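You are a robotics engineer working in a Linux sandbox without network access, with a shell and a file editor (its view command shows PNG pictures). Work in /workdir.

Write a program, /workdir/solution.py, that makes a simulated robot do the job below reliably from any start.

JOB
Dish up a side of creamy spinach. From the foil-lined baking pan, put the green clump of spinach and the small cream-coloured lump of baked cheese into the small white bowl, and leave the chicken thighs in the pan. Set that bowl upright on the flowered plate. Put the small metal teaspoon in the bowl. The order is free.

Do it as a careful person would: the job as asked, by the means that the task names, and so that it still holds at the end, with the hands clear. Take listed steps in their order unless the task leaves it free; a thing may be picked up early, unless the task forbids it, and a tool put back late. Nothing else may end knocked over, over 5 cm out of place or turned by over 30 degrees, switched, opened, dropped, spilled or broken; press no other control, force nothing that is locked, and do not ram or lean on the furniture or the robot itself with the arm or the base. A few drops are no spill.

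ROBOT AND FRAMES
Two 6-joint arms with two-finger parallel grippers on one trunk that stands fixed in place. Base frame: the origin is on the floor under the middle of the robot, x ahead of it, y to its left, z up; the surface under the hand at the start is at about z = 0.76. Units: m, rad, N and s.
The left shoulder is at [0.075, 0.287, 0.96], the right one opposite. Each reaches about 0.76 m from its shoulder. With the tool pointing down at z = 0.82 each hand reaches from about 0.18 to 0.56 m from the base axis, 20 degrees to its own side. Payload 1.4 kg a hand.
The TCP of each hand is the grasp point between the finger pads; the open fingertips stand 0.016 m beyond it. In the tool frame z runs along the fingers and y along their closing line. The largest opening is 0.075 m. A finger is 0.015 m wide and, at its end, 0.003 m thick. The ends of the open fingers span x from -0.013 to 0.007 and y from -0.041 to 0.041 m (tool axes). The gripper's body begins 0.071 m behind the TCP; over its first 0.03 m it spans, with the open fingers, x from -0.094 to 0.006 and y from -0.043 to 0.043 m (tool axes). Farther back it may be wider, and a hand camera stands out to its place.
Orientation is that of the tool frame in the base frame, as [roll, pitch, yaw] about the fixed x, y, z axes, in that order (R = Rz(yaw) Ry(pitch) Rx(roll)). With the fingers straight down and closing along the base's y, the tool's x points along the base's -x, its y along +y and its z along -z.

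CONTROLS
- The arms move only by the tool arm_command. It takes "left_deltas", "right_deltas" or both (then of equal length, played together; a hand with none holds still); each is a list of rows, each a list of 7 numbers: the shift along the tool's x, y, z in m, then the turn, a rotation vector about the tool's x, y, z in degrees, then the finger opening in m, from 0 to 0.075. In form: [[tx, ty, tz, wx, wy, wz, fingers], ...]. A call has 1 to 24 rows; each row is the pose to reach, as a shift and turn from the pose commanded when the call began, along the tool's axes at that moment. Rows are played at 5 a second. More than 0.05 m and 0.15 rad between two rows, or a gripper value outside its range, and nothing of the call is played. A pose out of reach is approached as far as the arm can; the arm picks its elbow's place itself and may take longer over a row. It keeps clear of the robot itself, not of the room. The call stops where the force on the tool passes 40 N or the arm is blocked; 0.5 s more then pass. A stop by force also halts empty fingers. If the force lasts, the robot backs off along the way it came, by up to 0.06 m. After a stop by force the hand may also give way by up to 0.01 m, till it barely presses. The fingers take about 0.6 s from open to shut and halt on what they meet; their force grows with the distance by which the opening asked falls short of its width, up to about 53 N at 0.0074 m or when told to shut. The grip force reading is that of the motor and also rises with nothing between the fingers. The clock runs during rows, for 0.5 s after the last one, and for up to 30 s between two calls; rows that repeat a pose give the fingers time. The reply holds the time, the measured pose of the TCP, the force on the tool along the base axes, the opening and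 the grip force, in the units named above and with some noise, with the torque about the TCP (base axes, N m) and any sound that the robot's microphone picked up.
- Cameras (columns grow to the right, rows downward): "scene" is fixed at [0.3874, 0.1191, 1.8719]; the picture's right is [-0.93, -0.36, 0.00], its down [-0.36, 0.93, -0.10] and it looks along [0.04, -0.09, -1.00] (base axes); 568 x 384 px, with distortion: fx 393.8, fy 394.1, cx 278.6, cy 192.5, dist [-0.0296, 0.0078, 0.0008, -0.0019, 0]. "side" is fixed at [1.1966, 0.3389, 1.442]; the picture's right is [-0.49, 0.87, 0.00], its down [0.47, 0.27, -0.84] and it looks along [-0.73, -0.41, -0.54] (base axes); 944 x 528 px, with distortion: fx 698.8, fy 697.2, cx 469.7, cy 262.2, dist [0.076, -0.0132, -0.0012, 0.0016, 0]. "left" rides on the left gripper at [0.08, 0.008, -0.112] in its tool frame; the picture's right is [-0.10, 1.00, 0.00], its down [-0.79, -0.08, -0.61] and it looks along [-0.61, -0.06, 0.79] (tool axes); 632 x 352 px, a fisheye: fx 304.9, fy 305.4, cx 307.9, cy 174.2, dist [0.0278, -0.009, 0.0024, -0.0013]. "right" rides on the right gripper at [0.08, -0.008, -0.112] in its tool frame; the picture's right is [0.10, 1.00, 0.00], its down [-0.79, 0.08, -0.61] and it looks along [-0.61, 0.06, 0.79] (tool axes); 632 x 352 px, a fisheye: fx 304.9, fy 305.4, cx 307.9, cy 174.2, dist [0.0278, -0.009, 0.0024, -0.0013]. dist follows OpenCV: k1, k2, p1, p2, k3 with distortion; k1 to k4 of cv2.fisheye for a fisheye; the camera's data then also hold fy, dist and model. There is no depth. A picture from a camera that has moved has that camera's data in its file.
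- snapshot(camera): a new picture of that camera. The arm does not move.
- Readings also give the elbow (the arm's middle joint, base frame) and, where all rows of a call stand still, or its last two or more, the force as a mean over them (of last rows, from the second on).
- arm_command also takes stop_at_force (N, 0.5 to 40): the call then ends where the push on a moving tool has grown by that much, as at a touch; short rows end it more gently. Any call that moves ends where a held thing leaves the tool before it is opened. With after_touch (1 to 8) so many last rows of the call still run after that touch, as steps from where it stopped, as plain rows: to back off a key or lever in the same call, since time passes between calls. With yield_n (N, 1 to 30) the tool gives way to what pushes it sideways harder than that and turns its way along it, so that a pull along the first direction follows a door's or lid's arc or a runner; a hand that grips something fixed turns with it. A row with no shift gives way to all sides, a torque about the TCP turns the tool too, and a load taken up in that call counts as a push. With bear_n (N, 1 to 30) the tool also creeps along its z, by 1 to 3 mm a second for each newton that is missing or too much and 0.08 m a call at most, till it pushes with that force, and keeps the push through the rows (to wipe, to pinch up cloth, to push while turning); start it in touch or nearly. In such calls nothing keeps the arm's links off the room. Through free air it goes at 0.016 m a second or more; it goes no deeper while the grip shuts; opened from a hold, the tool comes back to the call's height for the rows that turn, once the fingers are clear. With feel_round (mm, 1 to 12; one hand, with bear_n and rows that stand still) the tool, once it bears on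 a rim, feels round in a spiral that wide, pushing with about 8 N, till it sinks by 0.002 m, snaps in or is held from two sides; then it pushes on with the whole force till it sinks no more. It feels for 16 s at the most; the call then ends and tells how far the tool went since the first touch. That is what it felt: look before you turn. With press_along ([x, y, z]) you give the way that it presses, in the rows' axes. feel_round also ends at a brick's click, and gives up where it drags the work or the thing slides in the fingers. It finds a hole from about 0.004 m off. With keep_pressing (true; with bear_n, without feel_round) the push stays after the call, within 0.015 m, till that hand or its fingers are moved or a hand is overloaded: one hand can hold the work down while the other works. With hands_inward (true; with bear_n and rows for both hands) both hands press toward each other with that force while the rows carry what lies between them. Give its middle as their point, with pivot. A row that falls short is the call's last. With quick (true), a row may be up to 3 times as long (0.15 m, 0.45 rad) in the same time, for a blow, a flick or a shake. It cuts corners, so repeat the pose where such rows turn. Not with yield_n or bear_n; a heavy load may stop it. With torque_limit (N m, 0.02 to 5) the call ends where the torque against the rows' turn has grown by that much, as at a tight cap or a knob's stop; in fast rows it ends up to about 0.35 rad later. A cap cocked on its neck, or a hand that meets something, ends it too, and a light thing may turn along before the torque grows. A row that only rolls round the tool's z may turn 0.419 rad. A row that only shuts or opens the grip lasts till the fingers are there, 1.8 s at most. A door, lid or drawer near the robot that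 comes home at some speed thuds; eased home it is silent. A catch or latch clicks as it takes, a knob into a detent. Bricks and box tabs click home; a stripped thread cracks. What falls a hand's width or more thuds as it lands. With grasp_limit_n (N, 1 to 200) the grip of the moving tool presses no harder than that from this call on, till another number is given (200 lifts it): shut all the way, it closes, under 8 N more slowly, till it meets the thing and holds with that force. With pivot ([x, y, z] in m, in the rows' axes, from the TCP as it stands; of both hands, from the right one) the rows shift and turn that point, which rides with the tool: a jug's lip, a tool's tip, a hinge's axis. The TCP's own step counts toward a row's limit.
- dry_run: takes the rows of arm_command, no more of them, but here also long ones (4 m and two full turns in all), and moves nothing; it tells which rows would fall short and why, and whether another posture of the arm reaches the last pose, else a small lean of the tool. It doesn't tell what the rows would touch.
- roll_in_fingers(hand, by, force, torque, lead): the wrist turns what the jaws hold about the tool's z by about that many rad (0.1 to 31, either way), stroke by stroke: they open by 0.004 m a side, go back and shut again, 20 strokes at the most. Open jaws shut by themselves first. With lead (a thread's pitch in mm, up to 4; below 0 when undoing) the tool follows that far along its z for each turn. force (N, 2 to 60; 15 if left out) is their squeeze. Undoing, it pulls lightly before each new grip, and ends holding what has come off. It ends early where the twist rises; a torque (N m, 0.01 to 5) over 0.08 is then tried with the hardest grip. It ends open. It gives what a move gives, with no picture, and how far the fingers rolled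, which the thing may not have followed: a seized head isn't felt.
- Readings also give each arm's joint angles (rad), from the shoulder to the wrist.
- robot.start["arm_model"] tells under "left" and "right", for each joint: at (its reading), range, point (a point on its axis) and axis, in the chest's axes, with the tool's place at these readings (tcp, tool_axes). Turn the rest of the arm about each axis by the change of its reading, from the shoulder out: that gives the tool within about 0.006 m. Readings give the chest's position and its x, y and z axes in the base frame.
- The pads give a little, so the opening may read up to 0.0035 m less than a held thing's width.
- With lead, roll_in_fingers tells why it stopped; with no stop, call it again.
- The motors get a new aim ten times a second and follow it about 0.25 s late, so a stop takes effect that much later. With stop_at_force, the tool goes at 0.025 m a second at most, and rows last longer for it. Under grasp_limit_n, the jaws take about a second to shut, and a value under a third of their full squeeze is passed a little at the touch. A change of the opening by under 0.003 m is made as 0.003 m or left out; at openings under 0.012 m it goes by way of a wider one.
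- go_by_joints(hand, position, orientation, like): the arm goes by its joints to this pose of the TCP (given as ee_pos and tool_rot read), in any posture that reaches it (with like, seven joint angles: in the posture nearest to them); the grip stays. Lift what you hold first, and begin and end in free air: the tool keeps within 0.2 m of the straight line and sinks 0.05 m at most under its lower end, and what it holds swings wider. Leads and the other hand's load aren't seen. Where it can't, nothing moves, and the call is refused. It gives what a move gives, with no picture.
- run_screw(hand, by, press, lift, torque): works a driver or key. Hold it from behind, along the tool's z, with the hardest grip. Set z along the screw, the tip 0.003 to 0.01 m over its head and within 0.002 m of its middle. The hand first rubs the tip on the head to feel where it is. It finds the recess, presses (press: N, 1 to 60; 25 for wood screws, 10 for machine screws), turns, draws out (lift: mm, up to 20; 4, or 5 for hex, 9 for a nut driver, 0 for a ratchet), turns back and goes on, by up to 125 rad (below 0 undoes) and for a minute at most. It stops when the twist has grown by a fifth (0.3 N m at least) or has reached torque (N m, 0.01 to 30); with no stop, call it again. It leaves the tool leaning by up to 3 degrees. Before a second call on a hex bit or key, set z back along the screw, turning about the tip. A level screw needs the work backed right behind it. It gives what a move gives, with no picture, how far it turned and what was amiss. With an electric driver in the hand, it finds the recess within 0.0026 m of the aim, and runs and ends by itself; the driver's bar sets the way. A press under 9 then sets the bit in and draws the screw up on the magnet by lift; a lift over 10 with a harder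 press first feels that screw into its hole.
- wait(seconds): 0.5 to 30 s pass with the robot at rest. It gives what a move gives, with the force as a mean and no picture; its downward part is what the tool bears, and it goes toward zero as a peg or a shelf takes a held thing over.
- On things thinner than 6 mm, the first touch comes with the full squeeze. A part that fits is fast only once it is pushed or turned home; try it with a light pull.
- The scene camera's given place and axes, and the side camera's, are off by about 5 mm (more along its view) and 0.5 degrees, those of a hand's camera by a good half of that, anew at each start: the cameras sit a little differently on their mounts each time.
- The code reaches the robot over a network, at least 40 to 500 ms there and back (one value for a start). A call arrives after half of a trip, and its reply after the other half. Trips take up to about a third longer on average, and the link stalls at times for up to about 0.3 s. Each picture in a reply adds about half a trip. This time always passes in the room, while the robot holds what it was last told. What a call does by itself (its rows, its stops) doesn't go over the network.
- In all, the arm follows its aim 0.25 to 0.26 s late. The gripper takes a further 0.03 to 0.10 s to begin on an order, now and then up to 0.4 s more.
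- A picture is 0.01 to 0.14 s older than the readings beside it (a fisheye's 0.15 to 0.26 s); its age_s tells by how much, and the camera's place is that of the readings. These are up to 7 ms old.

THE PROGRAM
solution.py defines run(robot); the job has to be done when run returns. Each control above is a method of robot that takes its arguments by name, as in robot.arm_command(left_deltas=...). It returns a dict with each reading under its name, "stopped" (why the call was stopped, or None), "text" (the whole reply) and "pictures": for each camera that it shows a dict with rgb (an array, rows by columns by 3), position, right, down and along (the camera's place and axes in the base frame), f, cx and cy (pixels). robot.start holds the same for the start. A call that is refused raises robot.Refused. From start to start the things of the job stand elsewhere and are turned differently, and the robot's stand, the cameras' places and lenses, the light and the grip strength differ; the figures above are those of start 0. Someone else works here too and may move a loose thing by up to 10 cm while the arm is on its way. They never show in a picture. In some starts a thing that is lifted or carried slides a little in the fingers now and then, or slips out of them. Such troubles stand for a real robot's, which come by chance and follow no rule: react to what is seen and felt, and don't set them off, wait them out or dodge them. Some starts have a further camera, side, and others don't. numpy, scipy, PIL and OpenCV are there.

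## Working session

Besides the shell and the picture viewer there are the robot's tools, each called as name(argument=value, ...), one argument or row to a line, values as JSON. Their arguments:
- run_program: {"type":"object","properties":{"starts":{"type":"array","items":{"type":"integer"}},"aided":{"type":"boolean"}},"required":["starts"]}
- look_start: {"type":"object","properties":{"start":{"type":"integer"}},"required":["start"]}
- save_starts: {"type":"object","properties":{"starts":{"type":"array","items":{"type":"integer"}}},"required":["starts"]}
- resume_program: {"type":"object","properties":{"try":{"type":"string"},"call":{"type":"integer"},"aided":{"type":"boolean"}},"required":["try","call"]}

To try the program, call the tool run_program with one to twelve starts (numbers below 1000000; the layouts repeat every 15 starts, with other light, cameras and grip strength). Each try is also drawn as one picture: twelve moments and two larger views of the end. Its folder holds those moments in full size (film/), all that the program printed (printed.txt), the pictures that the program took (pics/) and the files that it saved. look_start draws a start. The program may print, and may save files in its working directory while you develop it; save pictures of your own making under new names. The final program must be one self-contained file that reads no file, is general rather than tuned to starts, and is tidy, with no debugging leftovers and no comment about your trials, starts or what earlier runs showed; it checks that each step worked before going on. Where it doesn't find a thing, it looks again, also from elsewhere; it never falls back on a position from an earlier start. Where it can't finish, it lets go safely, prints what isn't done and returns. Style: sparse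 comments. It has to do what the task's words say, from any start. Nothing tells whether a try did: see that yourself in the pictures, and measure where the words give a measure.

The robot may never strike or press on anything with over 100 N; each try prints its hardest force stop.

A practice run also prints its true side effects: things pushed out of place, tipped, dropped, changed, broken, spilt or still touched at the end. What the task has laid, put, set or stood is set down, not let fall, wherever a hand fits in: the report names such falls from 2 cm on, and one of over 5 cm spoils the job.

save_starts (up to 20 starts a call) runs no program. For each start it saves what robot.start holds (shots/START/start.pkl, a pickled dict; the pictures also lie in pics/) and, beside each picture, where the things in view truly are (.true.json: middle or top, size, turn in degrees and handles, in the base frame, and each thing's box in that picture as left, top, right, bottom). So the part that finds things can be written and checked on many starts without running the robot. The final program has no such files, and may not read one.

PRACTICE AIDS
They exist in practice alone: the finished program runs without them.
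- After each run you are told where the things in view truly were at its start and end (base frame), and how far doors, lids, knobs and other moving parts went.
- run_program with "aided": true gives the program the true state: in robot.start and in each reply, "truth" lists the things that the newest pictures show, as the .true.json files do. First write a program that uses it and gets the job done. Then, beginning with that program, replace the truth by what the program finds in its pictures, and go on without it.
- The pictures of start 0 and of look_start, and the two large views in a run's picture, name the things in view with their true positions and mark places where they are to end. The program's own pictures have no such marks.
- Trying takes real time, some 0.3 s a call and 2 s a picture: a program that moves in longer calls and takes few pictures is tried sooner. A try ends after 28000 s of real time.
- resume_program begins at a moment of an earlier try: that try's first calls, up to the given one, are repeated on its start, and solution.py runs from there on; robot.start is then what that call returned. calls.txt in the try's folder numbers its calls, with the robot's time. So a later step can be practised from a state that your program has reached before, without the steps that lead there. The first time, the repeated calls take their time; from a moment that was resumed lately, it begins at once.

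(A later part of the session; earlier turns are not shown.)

View /workdir/tmp/v.png

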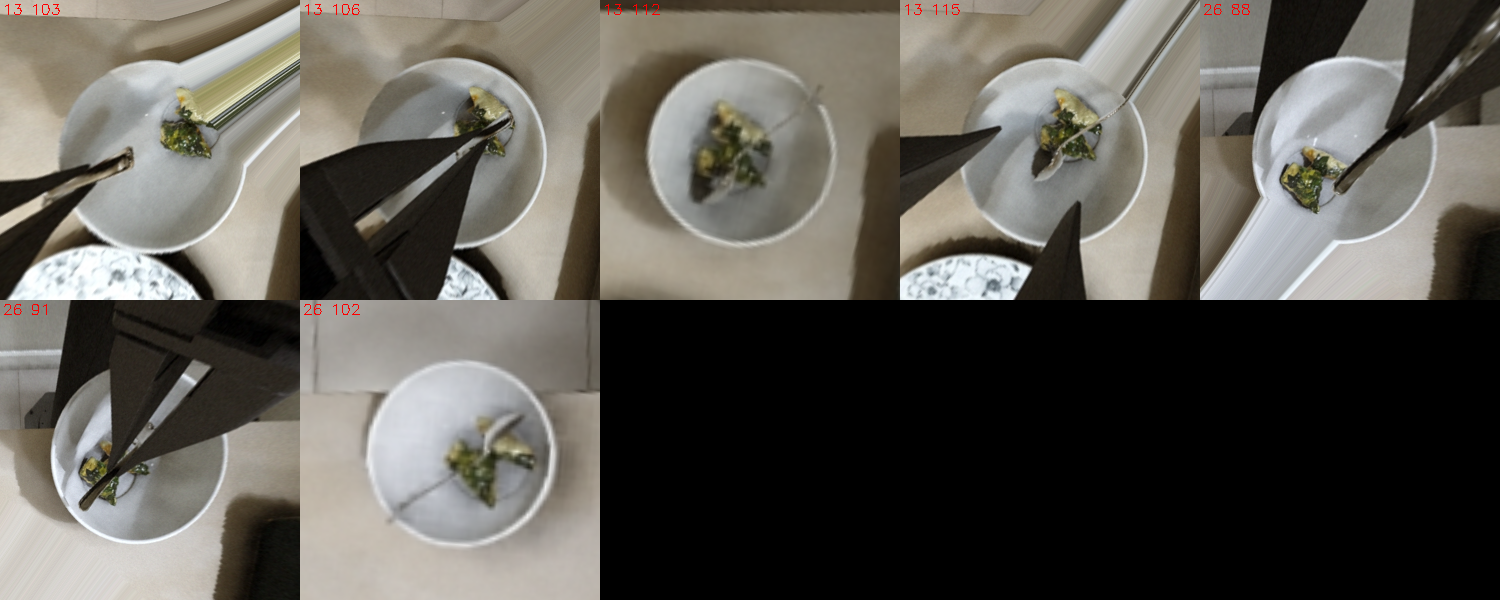

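```bash
cd /workdir; wc -l dev/*.py; cat dev/30_task.py
```

```text
  255 dev/10_core.py
  340 dev/20_vision.py
  110 dev/25_food.py
  585 dev/30_task.py
   30 dev/90_log.py
   29 dev/base.py
   20 dev/p1.py
   34 dev/p2.py
   77 dev/p3.py
 1480 total


def hand_balls(opening):
    """The hand as balls in tool axes: x, y, z and radius."""
    edges = [edge for side in (-1, 1) for edge in finger_edges(side, opening)]
    balls = [[*point, 0] for point in np.vstack(edges)]
    balls += [[x, y, z, 0] for x in (-0.094, -0.06, -0.027, 0.006) for y in (-0.046, 0, 0.046) for z in (-0.071, -0.1)]
    balls += [[-0.043, 0, -0.125, 0.037], [-0.043, 0, -0.185, 0.055], [-0.043, 0, -0.24, 0.06]]
    return np.array(balls + [[0.085, 0, -0.118, 0.026], [0.04, 0, -0.13, 0.018]])


def clearance(p, R, opening, posts):
    """The least gap between the hand at each pose and upright cylinders (middle, radius, top)."""
    balls = hand_balls(opening)
    spots = np.reshape(p, (-1, 1, 3)) + balls[:, :3] @ np.reshape(R, (-1, 3, 3)).transpose(0, 2, 1)
    gap = np.full(len(spots), 1.0)
    for middle, radius, top in posts:
        out, over = norm(spots[..., :2] - middle[:2], axis=2) - radius, spots[..., 2] - top
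        apart = np.where((out > 0) & (over > 0), np.hypot(out, over), np.maximum(out, over))
        gap = np.minimum(gap, (apart - balls[:, 3]).min(axis=1))
    return gap


def rim_pose(bowl, heading, tilt, middle=None):
    """The TCP and the tool's axes for a grip on the bowl's wall; middle is the rim's middle in tool axes, once held."""
    inward = heading - np.pi / 2
    R = swung(tilt, inward) @ tool_axes(heading)
    return bowl - (at(0.068 * unit(inward), 0.013) if middle is None else R @ middle), R


def sighted(first, second, z):
    """The height of a thing that two views put at different places on the plane at z."""
    rays = [(at(xy, z) - view.pos) / (z - view.pos[2]) for view, xy in (first, second)]
    parting = (rays[0] - rays[1])[:2]
    return z + (second[1] - first[1]) @ parting / (parting @ parting)


class Job:
    def __init__(self, robot):
        self.robot = robot
        self.arms = self.left, self.right = Arm(robot, "left"), Arm(robot, "right")
        self.cameras = [name for name in ("scene", "side") if name in robot.start["pictures"]]
        self.pan = self.mill = self.bowl = self.plate = self.handle = None
        self.floor, self.rim = TABLE + 0.003, TABLE + BOWL_H
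        self.served = np.empty((0, 2))
        self.decoys = []
        for arm in self.arms:
            shift, score = View(robot.start["pictures"][arm.name], arm).mount_error()
            if score > 0.5:
                arm.mount = shift

    def view(self, camera):
        if isinstance(camera, str):
            return View(self.robot.snapshot(camera=camera)["pictures"][camera])
        return View(self.robot.snapshot(camera=camera.name)["pictures"][camera.name], camera)

    def posts(self):
        known = [(self.mill, MILL_R, TABLE + MILL_H), (self.bowl, BOWL_R + 0.002, TABLE + BOWL_H)]
        return [post for post in known if post[0] is not None]

    def swing(self, arm, goal, speed=0.2):
        """Go to a posture by the first of some ways that keeps clear of the tall things."""
        start = arm.q
        if np.abs(goal - start).max() < 0.03:
            return
        ways = [[], [np.r_[goal[:4], start[4:]]], [np.r_[start[:4], goal[4:]]]]
        ways += [[np.r_[q[0], HIGH[1:5], q[5]] for q in ends] for ends in ([start], [goal], [start, goal])]
        opening = max(arm.width, arm.grip)
        gaps = clearance(*arm.fk([start, goal]), opening, self.posts())
        if gaps[1] < 0.003:
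            raise Setback("there is no room for the hand")
        wanted = min(0.035, gaps.min() - 0.004)
        best, widest = None, -np.inf
        for way in ways:
            stops = [start, *way, goal]
            path = np.vstack([arm.arc(a, b, speed) for a, b in zip(stops, stops[1:])])
            gap = clearance(*arm.fk(path), opening, self.posts()).min()
            if gap > widest:
                best, widest = path, gap
            if gap >= wanted:
                break
        arm.follow(best)

    def travel(self, arm, point, R, z, speed=0.2):
        """Bring the fingertips to height z over a point, leaning the tool as far as its reach asks."""
        R = arm.lean(at(point, z), R, [z])
        if R is None:
            raise Setback("a place is out of reach")
        self.swing(arm, arm.ik(tcp_for(at(point, z), R, z), R)[0][0], speed)

    def rise(self, arm, z, speed=0.08):
        if arm.tips[2] < z:
            R = arm.lean(at(arm.tips, z), arm.rot, [z])
            R = arm.rot if R is None else R
            arm.line(tcp_for(at(arm.tips, z), R, z), R, speed, strict=False)

    def park(self, arm):
        self.rise(arm, TABLE + 0.12)
        self.swing(arm, HIGH, 0.25)

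    def settle(self, arm, point, R, heights):
        """Lower the fingertips through a point in stages until they rest on something."""
        for z in heights:
            arm.line(tcp_for(point, R, z), R, 0.04)
            if arm.tips[2] > z + 0.006:
                break
        return arm.tips[2]

    def views(self, thorough):
        """Pictures to search, with free arms out of the way: from above, from the side, and from the hands."""
        idle = [arm for arm in self.arms if not arm.holds]
        for arm in idle:
            self.park(arm)
        for camera in self.cameras + ["scene"]:
            yield self.view(camera)
        for arm in idle if thorough else []:
            for inward in (-0.1, 0.35, 0.8):
                self.swing(arm, np.r_[inward, 0.25, 1.3, 1.1, 1.57, 0.0])
                yield self.view(arm)
            self.park(arm)

    def find(self, name, finder, thorough=True):
        for view in self.views(thorough):
            found = finder(view)
            if found is not None:
                return found
        raise Unseen(f"the {name} is not to be seen")

    def survey(self, attempt):
        for arm in self.arms:
            self.park(arm)
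        view = self.view("scene")
        self.pan = find_pan(view)
        self.mill = find_mill(view, self.pan)
        self.bowl, self.plate = find_bowl(view), find_plate(view)

    def see_bowl(self, arm, R_for, speed=0.15):
        """Hover over the bowl and place it by the hand's camera; R_for gives the tool's axes for a place."""
        z = TABLE + BOWL_H + 0.045
        for attempt in range(5):
            if self.bowl is None:
                self.bowl = self.find("bowl", find_bowl)
            R = R_for(self.bowl)
            self.travel(arm, self.bowl[:2] + 0.012 * R[:2, 0], R, z, speed)
            view = self.view(arm)
            last, self.bowl = self.bowl, find_bowl(view, self.bowl, 0.12, self.bowl[2])
            note("bowl", last, self.bowl)
            if self.bowl is not None and norm((self.bowl - last)[:2]) < 0.03:
                return view
            if self.bowl is None and arm.holds:
                self.swing(arm, np.r_[0.0, HIGH[1:5], arm.q[5]], speed)
        raise Setback("the hand's camera does not find the bowl")

    def confirm_bowl(self, arm):
        """Make sure that the bowl has not been moved; returns the middle and the slope of its rim."""
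        middle, slope, share = fit_rim(self.view(arm), self.bowl)
        note("confirm", middle - self.bowl, share)
        if share < 0.65:
            raise Setback("the bowl is not where it was seen")
        return middle, slope

    def food_grip(self, arm, piece, headings, ground):
        """The best pinch that the arm reaches."""
        def effort(grip):
            roll = abs(wrap(grip.heading - arm.outward(grip.point) - np.pi))
            return grip.cost + 100 * (roll > rad(112))

        for grip in sorted(food_grips(piece, self.pan, headings), key=effort)[:6]:
            grip.R = arm.lean(grip.point, tool_axes(grip.heading), [ground - 0.01, ground + 0.09])
            if grip.R is not None:
                return grip
        raise Setback("no way to pinch the food")

    def see_food(self, arm, kind, near, z):
        view = self.view(arm)
        avoid = [] if self.bowl is None else [(self.bowl, BOWL_R - 0.01)]
        piece = find_food(view, kind, near, 0.04, z, avoid)
        if piece is None:
            raise Setback(f"the {kind} is not where it was seen")
        return piece

    def pick_food(self, arm, kind, piece, nudge):
        """Pinch a piece lightly and lift it."""
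        ground = self.floor
        grip = self.food_grip(arm, piece, rad(np.arange(0, 360, 5.0)), ground)
        arm.grip = 0.075
        looks = []
        for ahead in (0.06, 0.0):
            self.travel(arm, tcp_for(grip.point, grip.R, TABLE + 0.1)[:2] + ahead * unit(grip.heading), grip.R, TABLE + 0.1)
            with suppress(Setback if ahead else ()):
                piece = self.see_food(arm, kind, piece.centre, ground + 0.012)
                looks.append((piece.chart.view, piece.centre))
        height = sighted(*looks, ground + 0.012) - 0.012 if len(looks) == 2 else ground
        note("height", kind, height)
        if height > ground + 0.016:
            ground = min(height, TABLE + 0.04)
            piece = self.see_food(arm, kind, piece.centre, ground + 0.012)
        grip = self.food_grip(arm, piece, rad(np.arange(0, 360, 5.0)), ground)
        if abs(wrap(grip.heading - bearing(arm.rot[:, 0]))) > 0.4:
            self.travel(arm, grip.point, grip.R, TABLE + 0.1)
        for _ in range(3):
            arm.grip = grip.opening
            arm.line(tcp_for(grip.point, grip.R, ground + 0.048), grip.R)
            piece = self.see_food(arm, kind, piece.centre, ground + 0.012)
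            last, grip = grip, self.food_grip(arm, piece, grip.heading + rad([-4, 0, 4]), ground)
            if norm(grip.point - last.point) < 0.006:
                break
        note("grip", kind, grip.point, np.degrees(grip.heading), grip.opening, piece=piece.centre)
        point = grip.point + nudge * grip.R[:, 1]
        arm.fingers(grip.opening)
        arm.line(tcp_for(point, grip.R, ground + 0.04), grip.R, 0.04)
        heights = np.arange(self.floor - 0.009, ground + 0.022, 0.009)[::-1]
        rest = self.settle(arm, point, grip.R, heights)
        note("rest", rest)
        self.view(arm)
        if rest > ground + 0.022:
            raise Setback(f"the fingers did not get down beside the {kind}")
        if rest > ground + 0.007:
            # A finger stands on a neighbour: draw both in to the piece and go on down.
            arm.line(tcp_for(point, grip.R, rest), grip.R)
            arm.fingers(0, force=2)
            arm.fingers(np.clip(arm.width + 0.009, 0.02, grip.opening - 0.005))
            rest = self.settle(arm, arm.tips, grip.R, heights[heights < rest - 0.003])
            note("rest2", rest, arm.width)
            self.view(arm)
        arm.pinch(kind, 3, (0.002, 0.05))
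        if kind == "cheese" and abs(rest - TABLE) < 0.014:
            self.floor = rest
        arm.cargo.hang = np.clip(rest - self.floor, 0, 0.008) if ground < TABLE + 0.015 else 0.0
        arm.line(tcp_for(point, grip.R, ground + 0.05), grip.R, 0.05)
        self.rise(arm, TABLE + BOWL_H + 0.04)
        if not arm.holds:
            raise Setback(f"the {kind} slipped out")

    def put_food(self, arm):
        def axes(bowl):
            return tool_axes(arm.outward(bowl) + arm.side * rad(100))

        self.see_bowl(arm, axes)
        floor = self.bowl[2] - BOWL_H + BOWL_FLOOR
        across = unit(arm.outward(self.bowl))
        aside = -0.012 if not len(self.served) else -0.014 * np.sign(self.served.mean(axis=0) @ across)
        point = at(self.bowl[:2] + aside * across + 0.004 * axes(self.bowl)[:2, 0], floor + 0.01)
        R = arm.lean(point, axes(self.bowl), [floor, self.bowl[2] + 0.03])
        if R is None:
            raise Setback("the bowl is out of reach")
        arm.line(tcp_for(point, R, self.bowl[2] + 0.03), R)
        rest = self.settle(arm, point, R, floor + np.array([0.02, arm.cargo.hang + 0.002]))
        note("put", self.bowl, rest, arm.width)
        self.confirm_bowl(arm)
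        arm.release(arm.width + 0.014)
        arm.line(tcp_for(point, R, self.bowl[2] + 0.02), R, 0.06)
        self.rise(arm, self.bowl[2] + 0.045)

    def bowl_gained(self, arm):
        """Whether the bowl holds more food than at the last look."""
        arm.grip = 0.06
        view = self.see_bowl(arm, lambda bowl: tool_axes(arm.outward(bowl) + arm.side * rad(100)))
        spots = food_in_bowl(view, self.bowl) - self.bowl[:2]
        note("in bowl", len(spots))
        if len(spots) < len(self.served) + 200:
            return False
        self.served = spots
        return True

    def serve(self, kind, attempt):
        arm = self.left
        if not arm.holds:
            def finder(view):
                bowl = find_bowl(view)
                self.bowl = self.bowl if bowl is None else bowl
                return find_food(view, kind, avoid=[] if self.bowl is None else [(self.bowl, BOWL_R)])

            try:
                piece = self.find(kind, finder, thorough=attempt > 1)
            except Unseen:
                if self.bowl_gained(arm):
                    return
                raise
            self.pick_food(arm, kind, piece, [0, 0.003, -0.003][attempt % 3])
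        self.put_food(arm)
        if not self.bowl_gained(arm):
            raise Setback(f"the {kind} does not show in the bowl")

    def spoon_grip(self, arm, middle, head, signs=(1, -1)):
        """The pinch on the handle that leans least and still keeps the hand clear."""
        grips = []
        for sign in signs:
            level = tool_axes(head if sign > 0 else head + np.pi)
            for pitch in np.arange(-24, 31, 6):
                for roll in np.arange(-24, 25, 4):
                    R = level @ turn(rad([roll, 0, 0])) @ turn(rad([0, -pitch, 0]))
                    for back, extra in ((-0.005, 0), (0.005, 2)):
                        cost = ((pitch - 6) / 20) ** 2 + (roll / 10) ** 2 + extra
                        grips.append((cost, at(middle - back * unit(head), TABLE + 0.008), R, sign, back))
        costs, points, R = (np.array([grip[i] for grip in grips]) for i in range(3))
        low = points - (TIP - 0.008) * R[:, :, 2]
        look = low + 0.105 * UP + 0.02 * R[:, :, 0]
        gap = np.minimum(clearance(low, R, 0.032, self.posts()), clearance(look, R, 0.045, self.posts()))
        costs += (np.maximum(0.03 - gap, 0) / 0.012) ** 2
        q, reached = arm.ik(low - 0.01 * UP, R)
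        costs += 3 * ramp(np.abs(q[:, 5]), 1.75, 2.0)
        costs[~(reached & arm.ik(look, R)[1])] = np.inf
        best = costs.argmin()
        if np.isinf(costs[best]):
            raise Setback("the teaspoon is out of reach")
        return SimpleNamespace(point=points[best], R=R[best], sign=grips[best][3], back=grips[best][4], head=head,
                               look=look[best], gap=gap[best])

    def loose_spoon(self, view, least, near=RIGHT_MIDDLE, reach=RIGHT_HALF):
        """The teaspoon, where it lies on the table."""
        self.update(view)
        avoid = [(middle, radius) for middle, radius, _ in self.posts()]
        if view.arm is None:
            avoid += [(head, 0.025) for head in self.decoys]
        return find_spoon(view, near, reach, avoid, self.pan, least)

    def pick_spoon(self, arm, attempt):
        least = 0.6 if attempt < 2 else 0.5
        middle, head, score = self.find("teaspoon", lambda view: self.loose_spoon(view, least), attempt > 0)
        note("spoon seen", middle, np.degrees(head), score)
        grip = self.spoon_grip(arm, middle, head)
        arm.grip = 0.045
        self.swing(arm, arm.ik(grip.look, grip.R)[0][0])
        for stage, (z, opening) in enumerate([(0.05, 0.045), (0.024, 0.034), (None, 0.028)]):
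            view = self.view(arm)
            found = self.loose_spoon(view, 0.4 if stage else 0.5, middle, 0.03)
            note("spoon", found)
            if found is None or abs(wrap(found[1] - head)) > 0.35 or norm(found[0] - middle) > 0.03:
                if stage == 0 and score < 0.68:
                    self.decoys = self.decoys[-1:] + [middle + 0.047 * unit(head)]
                raise Setback("the teaspoon is not where it was seen")
            if stage == 0:
                self.mill = None if self.mill is None else self.mill + np.clip(found[0] - middle, -0.012, 0.012)
                grip = self.spoon_grip(arm, *found[:2], [grip.sign])
            middle, head, _ = found
            grip.R = turn(UP * wrap(head - grip.head)) @ grip.R
            grip.point, grip.head = at(middle - grip.back * unit(head), grip.point[2]), head
            arm.grip = opening
            if z:
                arm.line(tcp_for(at(grip.point, TABLE + z), grip.R, TABLE + z), grip.R, 0.06)
        note("spoon grip", grip.point, np.degrees(grip.head), grip.sign, grip.gap, grip.R[:, 2])
        rest = self.settle(arm, grip.point, grip.R, TABLE + np.array([0.008, -0.004, -0.012]))
        # A fingertip that bears on the table sticks there, and the other one would roll the spoon over.
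        arm.line(tcp_for(grip.point, grip.R, rest + 0.0005), grip.R)
        self.view(arm)
        arm.pinch("teaspoon", 25, (0.001, 0.013), head=head, back=grip.back)
        arm.line(tcp_for(at(grip.point, TABLE + 0.03), grip.R, TABLE + 0.03), grip.R, 0.04)
        arm.line(tcp_for(at(grip.point, TABLE + 0.1), grip.R, TABLE + 0.1), grip.R)

    def put_spoon(self, arm):
        """Lay the head on the bottom and the handle on the rim, away from where the bowl will be held."""
        grip = arm.cargo

        def poses(bowl, head):
            level = turn(UP * (head - grip.head)) @ grip.rot
            return level, swung(rad(22), head + np.pi) @ level, bowl[:2] - (0.03 + grip.back) * unit(head)

        def choose(bowl):
            heads = arm.outward(bowl) + rad(np.arange(-180, 180, 10.0))
            off = np.abs(wrap(heads - arm.outward(bowl)))
            costs = np.abs(wrap(heads - grip.head)) + 8 * np.maximum(rad(95) - off, 0)
            for head in heads[np.argsort(costs)]:
                level, R, xy = poses(bowl, head)
                p = [tcp_for(at(xy, z), R, z) for z in (bowl[2] - 0.03, bowl[2] + 0.06)] + [at(bowl, bowl[2] + 0.06)]
                if arm.ik(p, [R, R, level])[1].all() and clearance(p[0], R, 0.025, self.posts()[:-1])[0] > 0.025:
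                    return head
            raise Setback("no way to lay the teaspoon into the bowl")

        self.see_bowl(arm, lambda bowl: poses(bowl, choose(bowl))[0])
        head = choose(self.bowl)
        level, R, xy = poses(self.bowl, head)
        if norm(rotvec(level @ arm.rot.T)) > 0.6:
            self.travel(arm, xy, level, self.bowl[2] + 0.05)
        rim = self.bowl[2]
        arm.line(tcp_for(at(xy, rim + 0.045), R, rim + 0.045), R)
        for z in rim + np.array([0.0, -0.012, -0.022]):
            arm.line(tcp_for(at(xy, z), R, z), R, 0.04)
            if z == rim:
                self.confirm_bowl(arm)
            if arm.tips[2] > z + 0.006:
                break
        note("spoon put", self.bowl, np.degrees(head), arm.tips[2] - rim)
        arm.release(0.024)
        self.rise(arm, rim + 0.06, 0.06)

    def update(self, view):
        if view.arm is None:
            for name, found in (("bowl", find_bowl(view)), ("mill", find_mill(view, self.pan))):
                if found is not None:
                    setattr(self, name, found)

    def over_bowl(self, arm):
        arm.grip = 0.06
        return self.see_bowl(arm, lambda bowl: tool_axes(arm.outward(bowl) + rad(100)))

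    def spoon_in_bowl(self):
        """Whether the teaspoon's handle shows in the bowl, from above or else from near by."""
        view = next(self.views(False))
        self.update(view)
        self.handle = None if self.bowl is None else find_handle(view, self.bowl, 0.1)
        if self.handle is None:
            self.handle = find_handle(self.over_bowl(self.right), self.bowl, 0.18)
        note("handle", self.handle)
        return self.handle is not None

    def add_spoon(self, attempt):
        arm = self.right
        self.park(self.left)
        if not arm.holds:
            try:
                self.pick_spoon(arm, attempt)
            except Unseen:
                if self.spoon_in_bowl():
                    return
                raise
        self.put_spoon(arm)
        if not self.spoon_in_bowl():
            raise Setback("the teaspoon does not show in the bowl")

    def plate_plan(self, arm, tilt, middle=None):
        """The pose that sets the bowl nearest to the middle of the plate, with the least tilt beyond this one."""
        out = arm.outward(self.plate)
        plans = [(more / 0.08 + (short / 0.014) ** 2 + (swivel / 0.4) ** 2,
                  at(self.plate - short * unit(out), self.rim + PLATE_FLOOR), out + np.pi / 2 + swivel, tilt + more)
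                 for more in rad(np.arange(0, 23, 2)) for short in np.arange(0, 0.046, 0.005)
                 for swivel in rad(np.arange(-50, 21, 10))]
        plans.sort(key=lambda plan: plan[0])
        p, R = map(np.array, zip(*(rim_pose(*plan[1:], middle) for plan in plans)))
        reached = arm.ik(p, R)[1] & arm.ik(p + 0.03 * UP, R)[1]
        if not reached.any():
            raise Setback("the plate is out of reach")
        best = reached.argmax()
        return SimpleNamespace(p=p[best], R=R[best], place=plans[best][1], tilt=plans[best][3])

    def pick_bowl(self, arm):
        """Take the bowl by its wall, away from the spoon, and lift it clear of the plate's rim."""
        self.over_bowl(arm)
        self.rim = self.bowl[2]
        out, tilt = arm.outward(self.bowl), self.plate_plan(arm, rad(22)).tilt
        headings = out + np.pi / 2 + rad(np.arange(-60, 121, 10.0))
        p, R = map(np.array, zip(*(rim_pose(self.bowl, heading, tilt) for heading in headings)))
        costs = np.abs(headings - out - np.pi / 2)
        costs += (np.maximum(0.04 - clearance(p, R, 0.04, self.posts()[:-1]), 0) / 0.012) ** 2
        if self.handle is not None:
            costs += 6 * np.maximum(rad(70) - np.abs(wrap(headings + np.pi / 2 - self.handle[0])), 0)
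        costs[~np.all([arm.ik(p + step, R)[1] for step in (0, 0.05 * UP, -0.065 * R[:, :, 2])], axis=0)] = np.inf
        if np.isinf(costs.min()):
            raise Setback("the bowl is out of reach")
        heading = headings[costs.argmin()]
        p, R = rim_pose(self.bowl, heading, tilt)
        arm.grip = 0.036
        self.swing(arm, arm.ik(p - 0.065 * R[:, 2], R)[0][0], 0.12)
        for back in (0.045, 0.0):
            self.bowl, slope = self.confirm_bowl(arm)
            p, R = rim_pose(self.bowl + UP * BOWL_R * (slope @ unit(heading + np.pi / 2)), heading, tilt)
            arm.line(p - back * R[:, 2], R, 0.04)
        self.confirm_bowl(arm)
        self.rim = self.bowl[2] - PLATE_FLOOR * (norm(self.bowl[:2] - self.plate) < PLATE_R)
        arm.pinch("bowl", 200, (0.002, 0.024), tilt=tilt, middle=R.T @ (self.bowl - p), slope=slope @ unit(heading - np.pi / 2))
        arm.load_at = arm.cargo.middle - 0.035 * R.T @ UP
        arm.follow([arm.ik(p, R, arm.q)[0][0]] * 2, load=3.3)
        arm.line(p + 0.04 * UP, R, 0.04)
        aim = arm.ik(p + 0.04 * UP, R, arm.q)[0][0]
        sag = arm.sag(aim)
        arm.follow([aim] * 2, load=np.clip(arm.load + (aim - arm.q) @ sag / (sag @ sag), 0, 8))

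    def check_hold(self, arm):
        """See how the bowl hangs in the fingers; it may have slid or drooped."""
        view, p, R, cargo = self.view(arm), arm.pos, arm.rot, arm.cargo
        inward = bearing(R[:, 0]) - np.pi / 2
        tilt = np.arctan2(R[:2, 2] @ unit(inward), -R[2, 2])
        expected = swung(cargo.tilt, inward) @ tool_axes(inward + np.pi / 2) @ cargo.middle
        for droop in rad([0, 9, -9, 18, 27]):
            level = swung(cargo.tilt + droop - tilt, inward)
            middle, slope, share = fit_rim(view.turned(level, p), p + expected)
            note("hold", np.degrees(droop), middle - p - expected, np.degrees(slope), share)
            if share > 0.8:
                cargo.middle = (level @ R).T @ (middle - p)
                cargo.tilt += droop - np.arctan(slope @ unit(inward) - cargo.slope)
                return

    def carry_bowl(self, arm):
        """Carry the bowl level and high over the plate's rim until it hangs over the middle."""
        for _ in range(4):
            self.check_hold(arm)
            plan = self.plate_plan(arm, arm.cargo.tilt, arm.cargo.middle)
            way = (plan.p - arm.pos)[:2]
            note("plate", self.plate, way, arm.pos - plan.p, np.degrees(arm.cargo.tilt), np.degrees(plan.tilt))
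            if norm(way) < 0.012:
                break
            if norm(way) > 0.07:
                high = plan.p[2] + 0.04
                heading = bearing(arm.rot[:, 0])
                arm.line(at(arm.pos, high), rim_pose(plan.place, heading, plan.tilt)[1], 0.05, strict=False)
                arm.line(at(plan.p[:2] - 0.05 * way / norm(way), high), plan.R, 0.07, strict=False)
            arm.line(plan.p + 0.028 * UP, plan.R, 0.05)
            seen = find_plate(self.view("scene"), self.plate, 0.14)
            if seen is not None and norm(seen - self.plate) > 0.008:
                self.plate = seen
        return plan

    def plate_bowl(self, attempt):
        arm = self.right
        self.park(self.left)
        if not arm.holds:
            if attempt and self.bowl_on_plate():
                return
            self.plate = self.find("flowered plate", find_plate)
            self.pick_bowl(arm)
        plan = self.carry_bowl(arm)
        arm.line(plan.p, plan.R, 0.03)
        note("down", arm.pos - plan.p)
        for lower in (0, 0.008, 0.016):
            arm.follow([arm.ik(plan.p - lower * UP, plan.R, arm.q)[0][0]] * 4, load=0)
            note("unloaded", arm.pos - plan.p)
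            if arm.pos[2] > plan.p[2] - lower - 0.007:
                break
        self.bowl = plan.place
        arm.release(arm.width + 0.006)
        arm.fingers(0.034)
        arm.withdraw(0.06)
        if not self.bowl_on_plate():
            raise Setback("the bowl does not show on the plate")

    def bowl_on_plate(self):
        """Whether the bowl's rim shows round and level within the well of the plate."""
        for view in self.views(False):
            bowl, plate = find_bowl(view), find_plate(view)
            note("end", bowl, plate)
            if bowl is not None and plate is not None:
                self.bowl, self.plate = bowl, plate
                return norm(bowl[:2] - plate) < 0.05
        return False

    def recover(self):
        """Free the hands from where they got stuck."""
        for arm in self.arms:
            with suppress(Setback, self.robot.Refused):
                if not arm.holds:
                    arm.cargo, arm.load = None, 0.0
                    arm.fingers(max(arm.grip, min(arm.width + 0.018, 0.034)))
                elif arm.cargo.name == "bowl":
                    continue
                if arm.tips[2] < TABLE + 0.085:
                    arm.withdraw(0.04)
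                self.rise(arm, TABLE + 0.11, 0.05)

    def put_back(self, arm):
        """Set down what a hand still holds where it was taken from."""
        cargo = arm.cargo
        with suppress(Setback, self.robot.Refused):
            if cargo.name != "bowl":
                self.travel(arm, cargo.pos, cargo.rot, TABLE + 0.11)
            arm.line(cargo.pos + 0.03 * UP, cargo.rot, 0.06, strict=False)
            arm.line(cargo.pos, cargo.rot, 0.03, strict=False)
            arm.follow([arm.q] * 3, load=0)
        with suppress(Setback, self.robot.Refused):
            arm.release(arm.width + 0.018)
        self.recover()

    def attempt(self, step):
        for attempt in range(6):
            try:
                step(attempt)
                return True
            except (Setback, self.robot.Refused) as trouble:
                print("Setback:", trouble)
                self.recover()
        for arm in self.arms:
            if arm.holds:
                self.put_back(arm)
        return False


def run(robot):
    job = Job(robot)
    job.attempt(job.survey)
    steps = [("the cheese is not in the bowl", lambda attempt: job.serve("cheese", attempt)),
             ("the spinach is not in the bowl", lambda attempt: job.serve("spinach", attempt)),
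             ("the teaspoon is not in the bowl", job.add_spoon),
             ("the bowl is not on the plate", job.plate_bowl)]
    for failure, step in steps:
        if not job.attempt(step):
            print("Not done:", failure)
```

```bash
cd /workdir; cat dev/10_core.py; cat dev/90_log.py
```

```text
"""Dish up the spinach: food and teaspoon into the small bowl, the bowl onto the flowered plate."""
from contextlib import suppress
from copy import copy
from types import SimpleNamespace

import cv2
import numpy as np
from scipy import ndimage, optimize
from scipy.spatial.transform import Rotation

TABLE = 0.76
TIP = 0.016
BOWL_R, BOWL_H, BOWL_FLOOR = 0.0755, 0.068, 0.011
PLATE_R, PLATE_H, PLATE_FLOOR = 0.134, 0.022, 0.009
MILL_R, MILL_H = 0.028, 0.18
WORK_MIDDLE, WORK_HALF = np.array([0.56, 0.0]), np.array([0.36, 0.46])
RIGHT_MIDDLE, RIGHT_HALF = np.array([0.44, -0.2]), np.array([0.2, 0.3])
UP = np.array([0.0, 0.0, 1.0])
JOINTS = [0, 1, 3, 4, 5, 6]
HIGH = np.array([-0.65, 0.1, 1.55, 1.35, 1.57, 0.0])
STIFFNESS = np.array([80.0, 80.0, 80.0, 10.0, 10.0, 10.0])
# How far each joint trails its command through friction (rad).
DRAG = np.array([3.5, 12.5, 9.0, 5.5, 5.0, 5.0]) * 1e-3

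norm, rad = np.linalg.norm, np.radians


class Setback(Exception):
    """A step did not work; look again and retry."""


class Unseen(Setback):
    """No camera shows the thing that is looked for."""


def unit(angle):
    return np.array([np.cos(angle), np.sin(angle)])


def bearing(v):
    return np.arctan2(v[1], v[0])


def wrap(angle):
    return (angle + np.pi) % (2 * np.pi) - np.pi


def at(xy, z):
    return np.array([xy[0], xy[1], z], float)


def turn(rotvec):
    return Rotation.from_rotvec(rotvec).as_matrix()


def rotvec(R):
    return Rotation.from_matrix(R).as_rotvec()


def swung(tilt, toward):
    """The turn that swings what points down toward a bearing."""
    return turn(at(unit(toward - np.pi / 2), 0) * tilt)


def tool_axes(heading):
    """Fingers down, with the tool's x along a bearing."""
    x = at(unit(heading), 0)
    return np.c_[x, np.cross(-UP, x), -UP]


def tcp_for(point, R, z):
    """Where the TCP is when the fingertips, on their way through a point, are at height z."""
    return point + R[:, 2] * ((z - point[2]) / R[2, 2] - TIP)


class Arm:
    def __init__(self, robot, name):
        self.robot, self.name, self.reply = robot, name, robot.start
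        model = robot.start["arm_model"][name]
        chest = np.array(robot.start["chest position"])
        self.q0 = np.array(model["at"])[JOINTS]
        self.range = np.array(model["range"])[JOINTS]
        self.points = np.array(model["point"])[JOINTS] + chest
        self.axes = np.array(model["axis"])[JOINTS]
        self.axes /= norm(self.axes, axis=1)[:, None]
        self.tcp0 = np.array(model["tcp"]) + chest
        self.R0 = turn(rotvec(np.array(model["tool_axes"]).T))
        self.base = self.points[0, :2]
        self.side = np.sign(self.base[1])
        self.grip, self.cargo = 0.075, None
        self.mount = np.zeros(3)
        self.load, self.load_at = 0.0, np.zeros(3)
        self.command = self.commanded = None

    @property
    def q(self):
        return np.array(self.reply[self.name + "_joint angles"])[JOINTS]

    @property
    def pos(self):
        return np.array(self.reply[self.name + "_ee_pos"])

    @property
    def rot(self):
        return Rotation.from_euler("xyz", self.reply[self.name + "_tool_rot"]).as_matrix()

    @property
    def tips(self):
        return self.pos + TIP * self.rot[:, 2]

    @property
    def width(self):
        return self.reply[self.name + "_grip_width"]

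    @property
    def holds(self):
        return self.cargo is not None and self.grip == 0 and self.width > 0.001

    def outward(self, p):
        return bearing((np.asarray(p)[..., :2] - self.base).T)

    def chain(self, q):
        R, t = np.broadcast_to(np.eye(3), q.shape[:-1] + (3, 3)), np.zeros(q.shape[:-1] + (3,))
        points, axes = [], []
        for joint, (point, axis) in enumerate(zip(self.points, self.axes)):
            step = turn(axis * (q - self.q0)[..., joint, None])
            points.append(R @ point + t)
            axes.append(R @ axis)
            t = t + (R @ (point - step @ point)[..., None])[..., 0]
            R = R @ step
        return R @ self.tcp0 + t, R @ self.R0, np.stack(points, -2), np.stack(axes, -2)

    def fk(self, q):
        return self.chain(np.asarray(q))[:2]

    def ik(self, p, R, q=None):
        """Joint angles for poses, clear of the joint ends and a stretched elbow, and which poses they reach."""
        p, R = np.reshape(p, (-1, 3)), np.reshape(R, (-1, 3, 3))
        low, high = self.range[:, 0] + 0.05, self.range[:, 1] - 0.05
        # Near a stretched elbow the force reading runs wild and stops the arm.
        low[2] = 0.7
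        if q is not None:
            low, high = low - [0.03, 0.03, 0.13, 0.03, 0.03, 0.03], high + 0.03
        else:
            out = self.outward(p)
            q = np.tile([0.0, 0.7, 1.3, 1.0, 1.57, 0.0], (len(p), 1))
            q[:, 0], q[:, 5] = -self.side * out, self.side * wrap(bearing(R[:, :, 0].T) - out - np.pi)
        q = np.clip(np.broadcast_to(q, (len(p), 6)), low, high)
        for _ in range(25):
            tcp, now, points, axes = self.chain(q)
            error = np.c_[p - tcp, 0.2 * rotvec(R @ now.transpose(0, 2, 1))]
            reached = norm(error, axis=1) < 2e-4
            if reached.all():
                break
            J = np.concatenate([np.cross(axes, tcp[:, None] - points), 0.2 * axes], axis=2)
            step = (J @ np.linalg.solve(J.transpose(0, 2, 1) @ J + 2e-5 * np.eye(6), error[..., None]))[..., 0]
            q = np.clip(q + step / np.maximum(1, 2 * np.abs(step).max(axis=1, keepdims=True)), low, high)
        return q, reached

    def lean(self, point, R, heights):
        """The tool's axes, tilted outward just enough for the fingertips to reach these heights by a point."""
        tilted = [swung(tilt, self.outward(point)) @ R for tilt in rad(np.arange(0, 46, 1.5))]
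        reached = [self.ik([tcp_for(point, T, z) for T in tilted], tilted)[1] for z in heights]
        reached = np.all(reached, axis=0)
        return tilted[reached.argmax()] if reached.any() else None

    def sag(self, q):
        """How far the joints give for each newton of load."""
        tcp, R, points, axes = self.chain(np.asarray(q))
        return np.cross(axes, (tcp + R @ self.load_at)[..., None, :] - points)[..., 2] / STIFFNESS

    def anchor(self):
        """Make the commanded pose a known one: where the hand is now."""
        self.command, self.commanded = self.q, (self.pos, self.rot)
        try:
            self.reply = self.robot.go_by_joints(
                hand=self.name, position=self.pos.tolist(), orientation=self.reply[self.name + "_tool_rot"],
                like=self.reply[self.name + "_joint angles"])
        except self.robot.Refused:
            pass

    def play(self, commands, **options):
        if self.command is None:
            self.anchor()
        for first in range(0, len(commands), 24):
            part = np.array(commands[first:first + 24])
            (p0, R0), (p, R) = self.commanded, self.fk(part)
            rows = np.c_[(p - p0) @ R0, np.degrees(rotvec(R0.T @ R)), np.full(len(part), self.grip)]
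            self.reply = self.robot.arm_command(**{self.name + "_deltas": rows.tolist()}, **options)
            self.command, self.commanded = part[-1], (p[-1], R[-1])
            if self.reply["stopped"] or "out of reach" in self.reply["text"]:
                self.command = None
                raise Setback(f"the {self.name} arm was stopped: {self.reply['stopped'] or 'out of reach'}")

    def follow(self, path, load=None):
        """Lead each joint by its friction and its load along the path, and ease off at the end."""
        path = np.array([*path, path[-1], path[-1]])
        lead = DRAG * np.clip(np.diff([self.q, *path], axis=0) / 0.001, -1, 1)
        lead[-2] = lead[-3]
        loads = np.linspace(self.load, self.load if load is None else load, len(path))
        self.load = loads[-1]
        self.play(path + lead + loads[:, None] * self.sag(path))

    def line(self, p, R, speed=0.08, strict=True):
        p0, R0 = self.pos, self.rot
        spin = rotvec(R @ R0.T)
        n = int(np.ceil(max(norm(p - p0) / (0.2 * speed), norm(spin) / 0.07, 1)))
        shares = np.arange(1, n + 1)[:, None] / n
        path, reached = self.ik(p0 + shares * (p - p0), turn(shares * spin) @ R0, self.q)
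        if strict and not reached.all():
            raise Setback("the way is out of reach")
        self.follow(path)

    def arc(self, start, goal, speed):
        """A way by the joints that eases in and out and does not dip."""
        p, R = self.fk(np.linspace(start, goal, 9))
        length = norm(np.diff(p, axis=0), axis=1).sum()
        angle = norm(rotvec(R[1:] @ R[:-1].transpose(0, 2, 1)), axis=1).sum()
        n = int(np.ceil(1.6 * max(length / (0.2 * speed), angle / 0.105, 1)))
        shares = 0.5 - 0.5 * np.cos(np.pi * np.arange(1, n + 1) / n)
        path, ends = start + shares[:, None] * (goal - start), p[[0, -1], 2]
        p, R = self.fk(path)
        p[:, 2] = np.maximum(p[:, 2], np.interp(shares, [0, 1], ends))
        raised, reached = self.ik(p, R, path)
        return raised if reached.all() else path

    def fingers(self, opening, force=None):
        self.grip = float(np.clip(opening, 0, 0.075))
        if self.command is None:
            self.anchor()
        options = {} if force is None else {"grasp_limit_n": force}
        for _ in range(5):
            before = self.width
            self.play([self.command] * 3, **options)
            if abs(self.width - self.grip) < 0.002 or abs(self.width - before) < 0.001:
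                break

    def pinch(self, name, force, widths, **facts):
        """Shut the fingers and keep what they hold, if it is of the right width."""
        opening = self.grip
        self.fingers(0, force)
        note("width", name, self.tips[2], self.width)
        if not widths[0] < self.width < widths[1]:
            self.fingers(opening)
            raise Setback(f"the fingers missed the {name}")
        self.cargo = SimpleNamespace(name=name, pos=self.pos, rot=self.rot, **facts)

    def release(self, opening):
        if not self.holds:
            raise Setback("the hand has lost its load")
        self.cargo = None
        self.fingers(opening)

    def withdraw(self, distance, speed=0.05):
        self.line(self.pos - distance * self.rot[:, 2], self.rot, speed, strict=False)


import pickle as _pk
np.set_printoptions(precision=4, suppress=True, linewidth=170)
_notes = []
_spy = None
def note(*a, **k):
    _notes.append((len(_spy.log), a, k))
class _Spy:
    def __init__(s, robot):
        s._r = robot; s.start = robot.start; s.Refused = robot.Refused; s.log = []; s.last = robot.start
    def __getattr__(s, n):
        f = getattr(s._r, n)
        def g(**kw):
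            r = f(**kw)
            if 'clock' in r: s.last = r
            s.log.append(dict(call=n, kw=kw, rep=r, last={k: v for k, v in s.last.items() if k != 'pictures'}))
            return r
        return g
_print = print
def print(*a):
    _notes.append((len(_spy.log), ('PRINT',) + tuple(str(x) for x in a), {})); _print(f'[{len(_spy.log)}]', *a)
_run = run
def run(robot):
    global _spy
    _spy = _Spy(robot)
    try:
        _run(_spy)
    finally:
        _pk.dump(dict(start=robot.start, log=_spy.log, notes=_notes), open('log.pkl', 'wb'))
```

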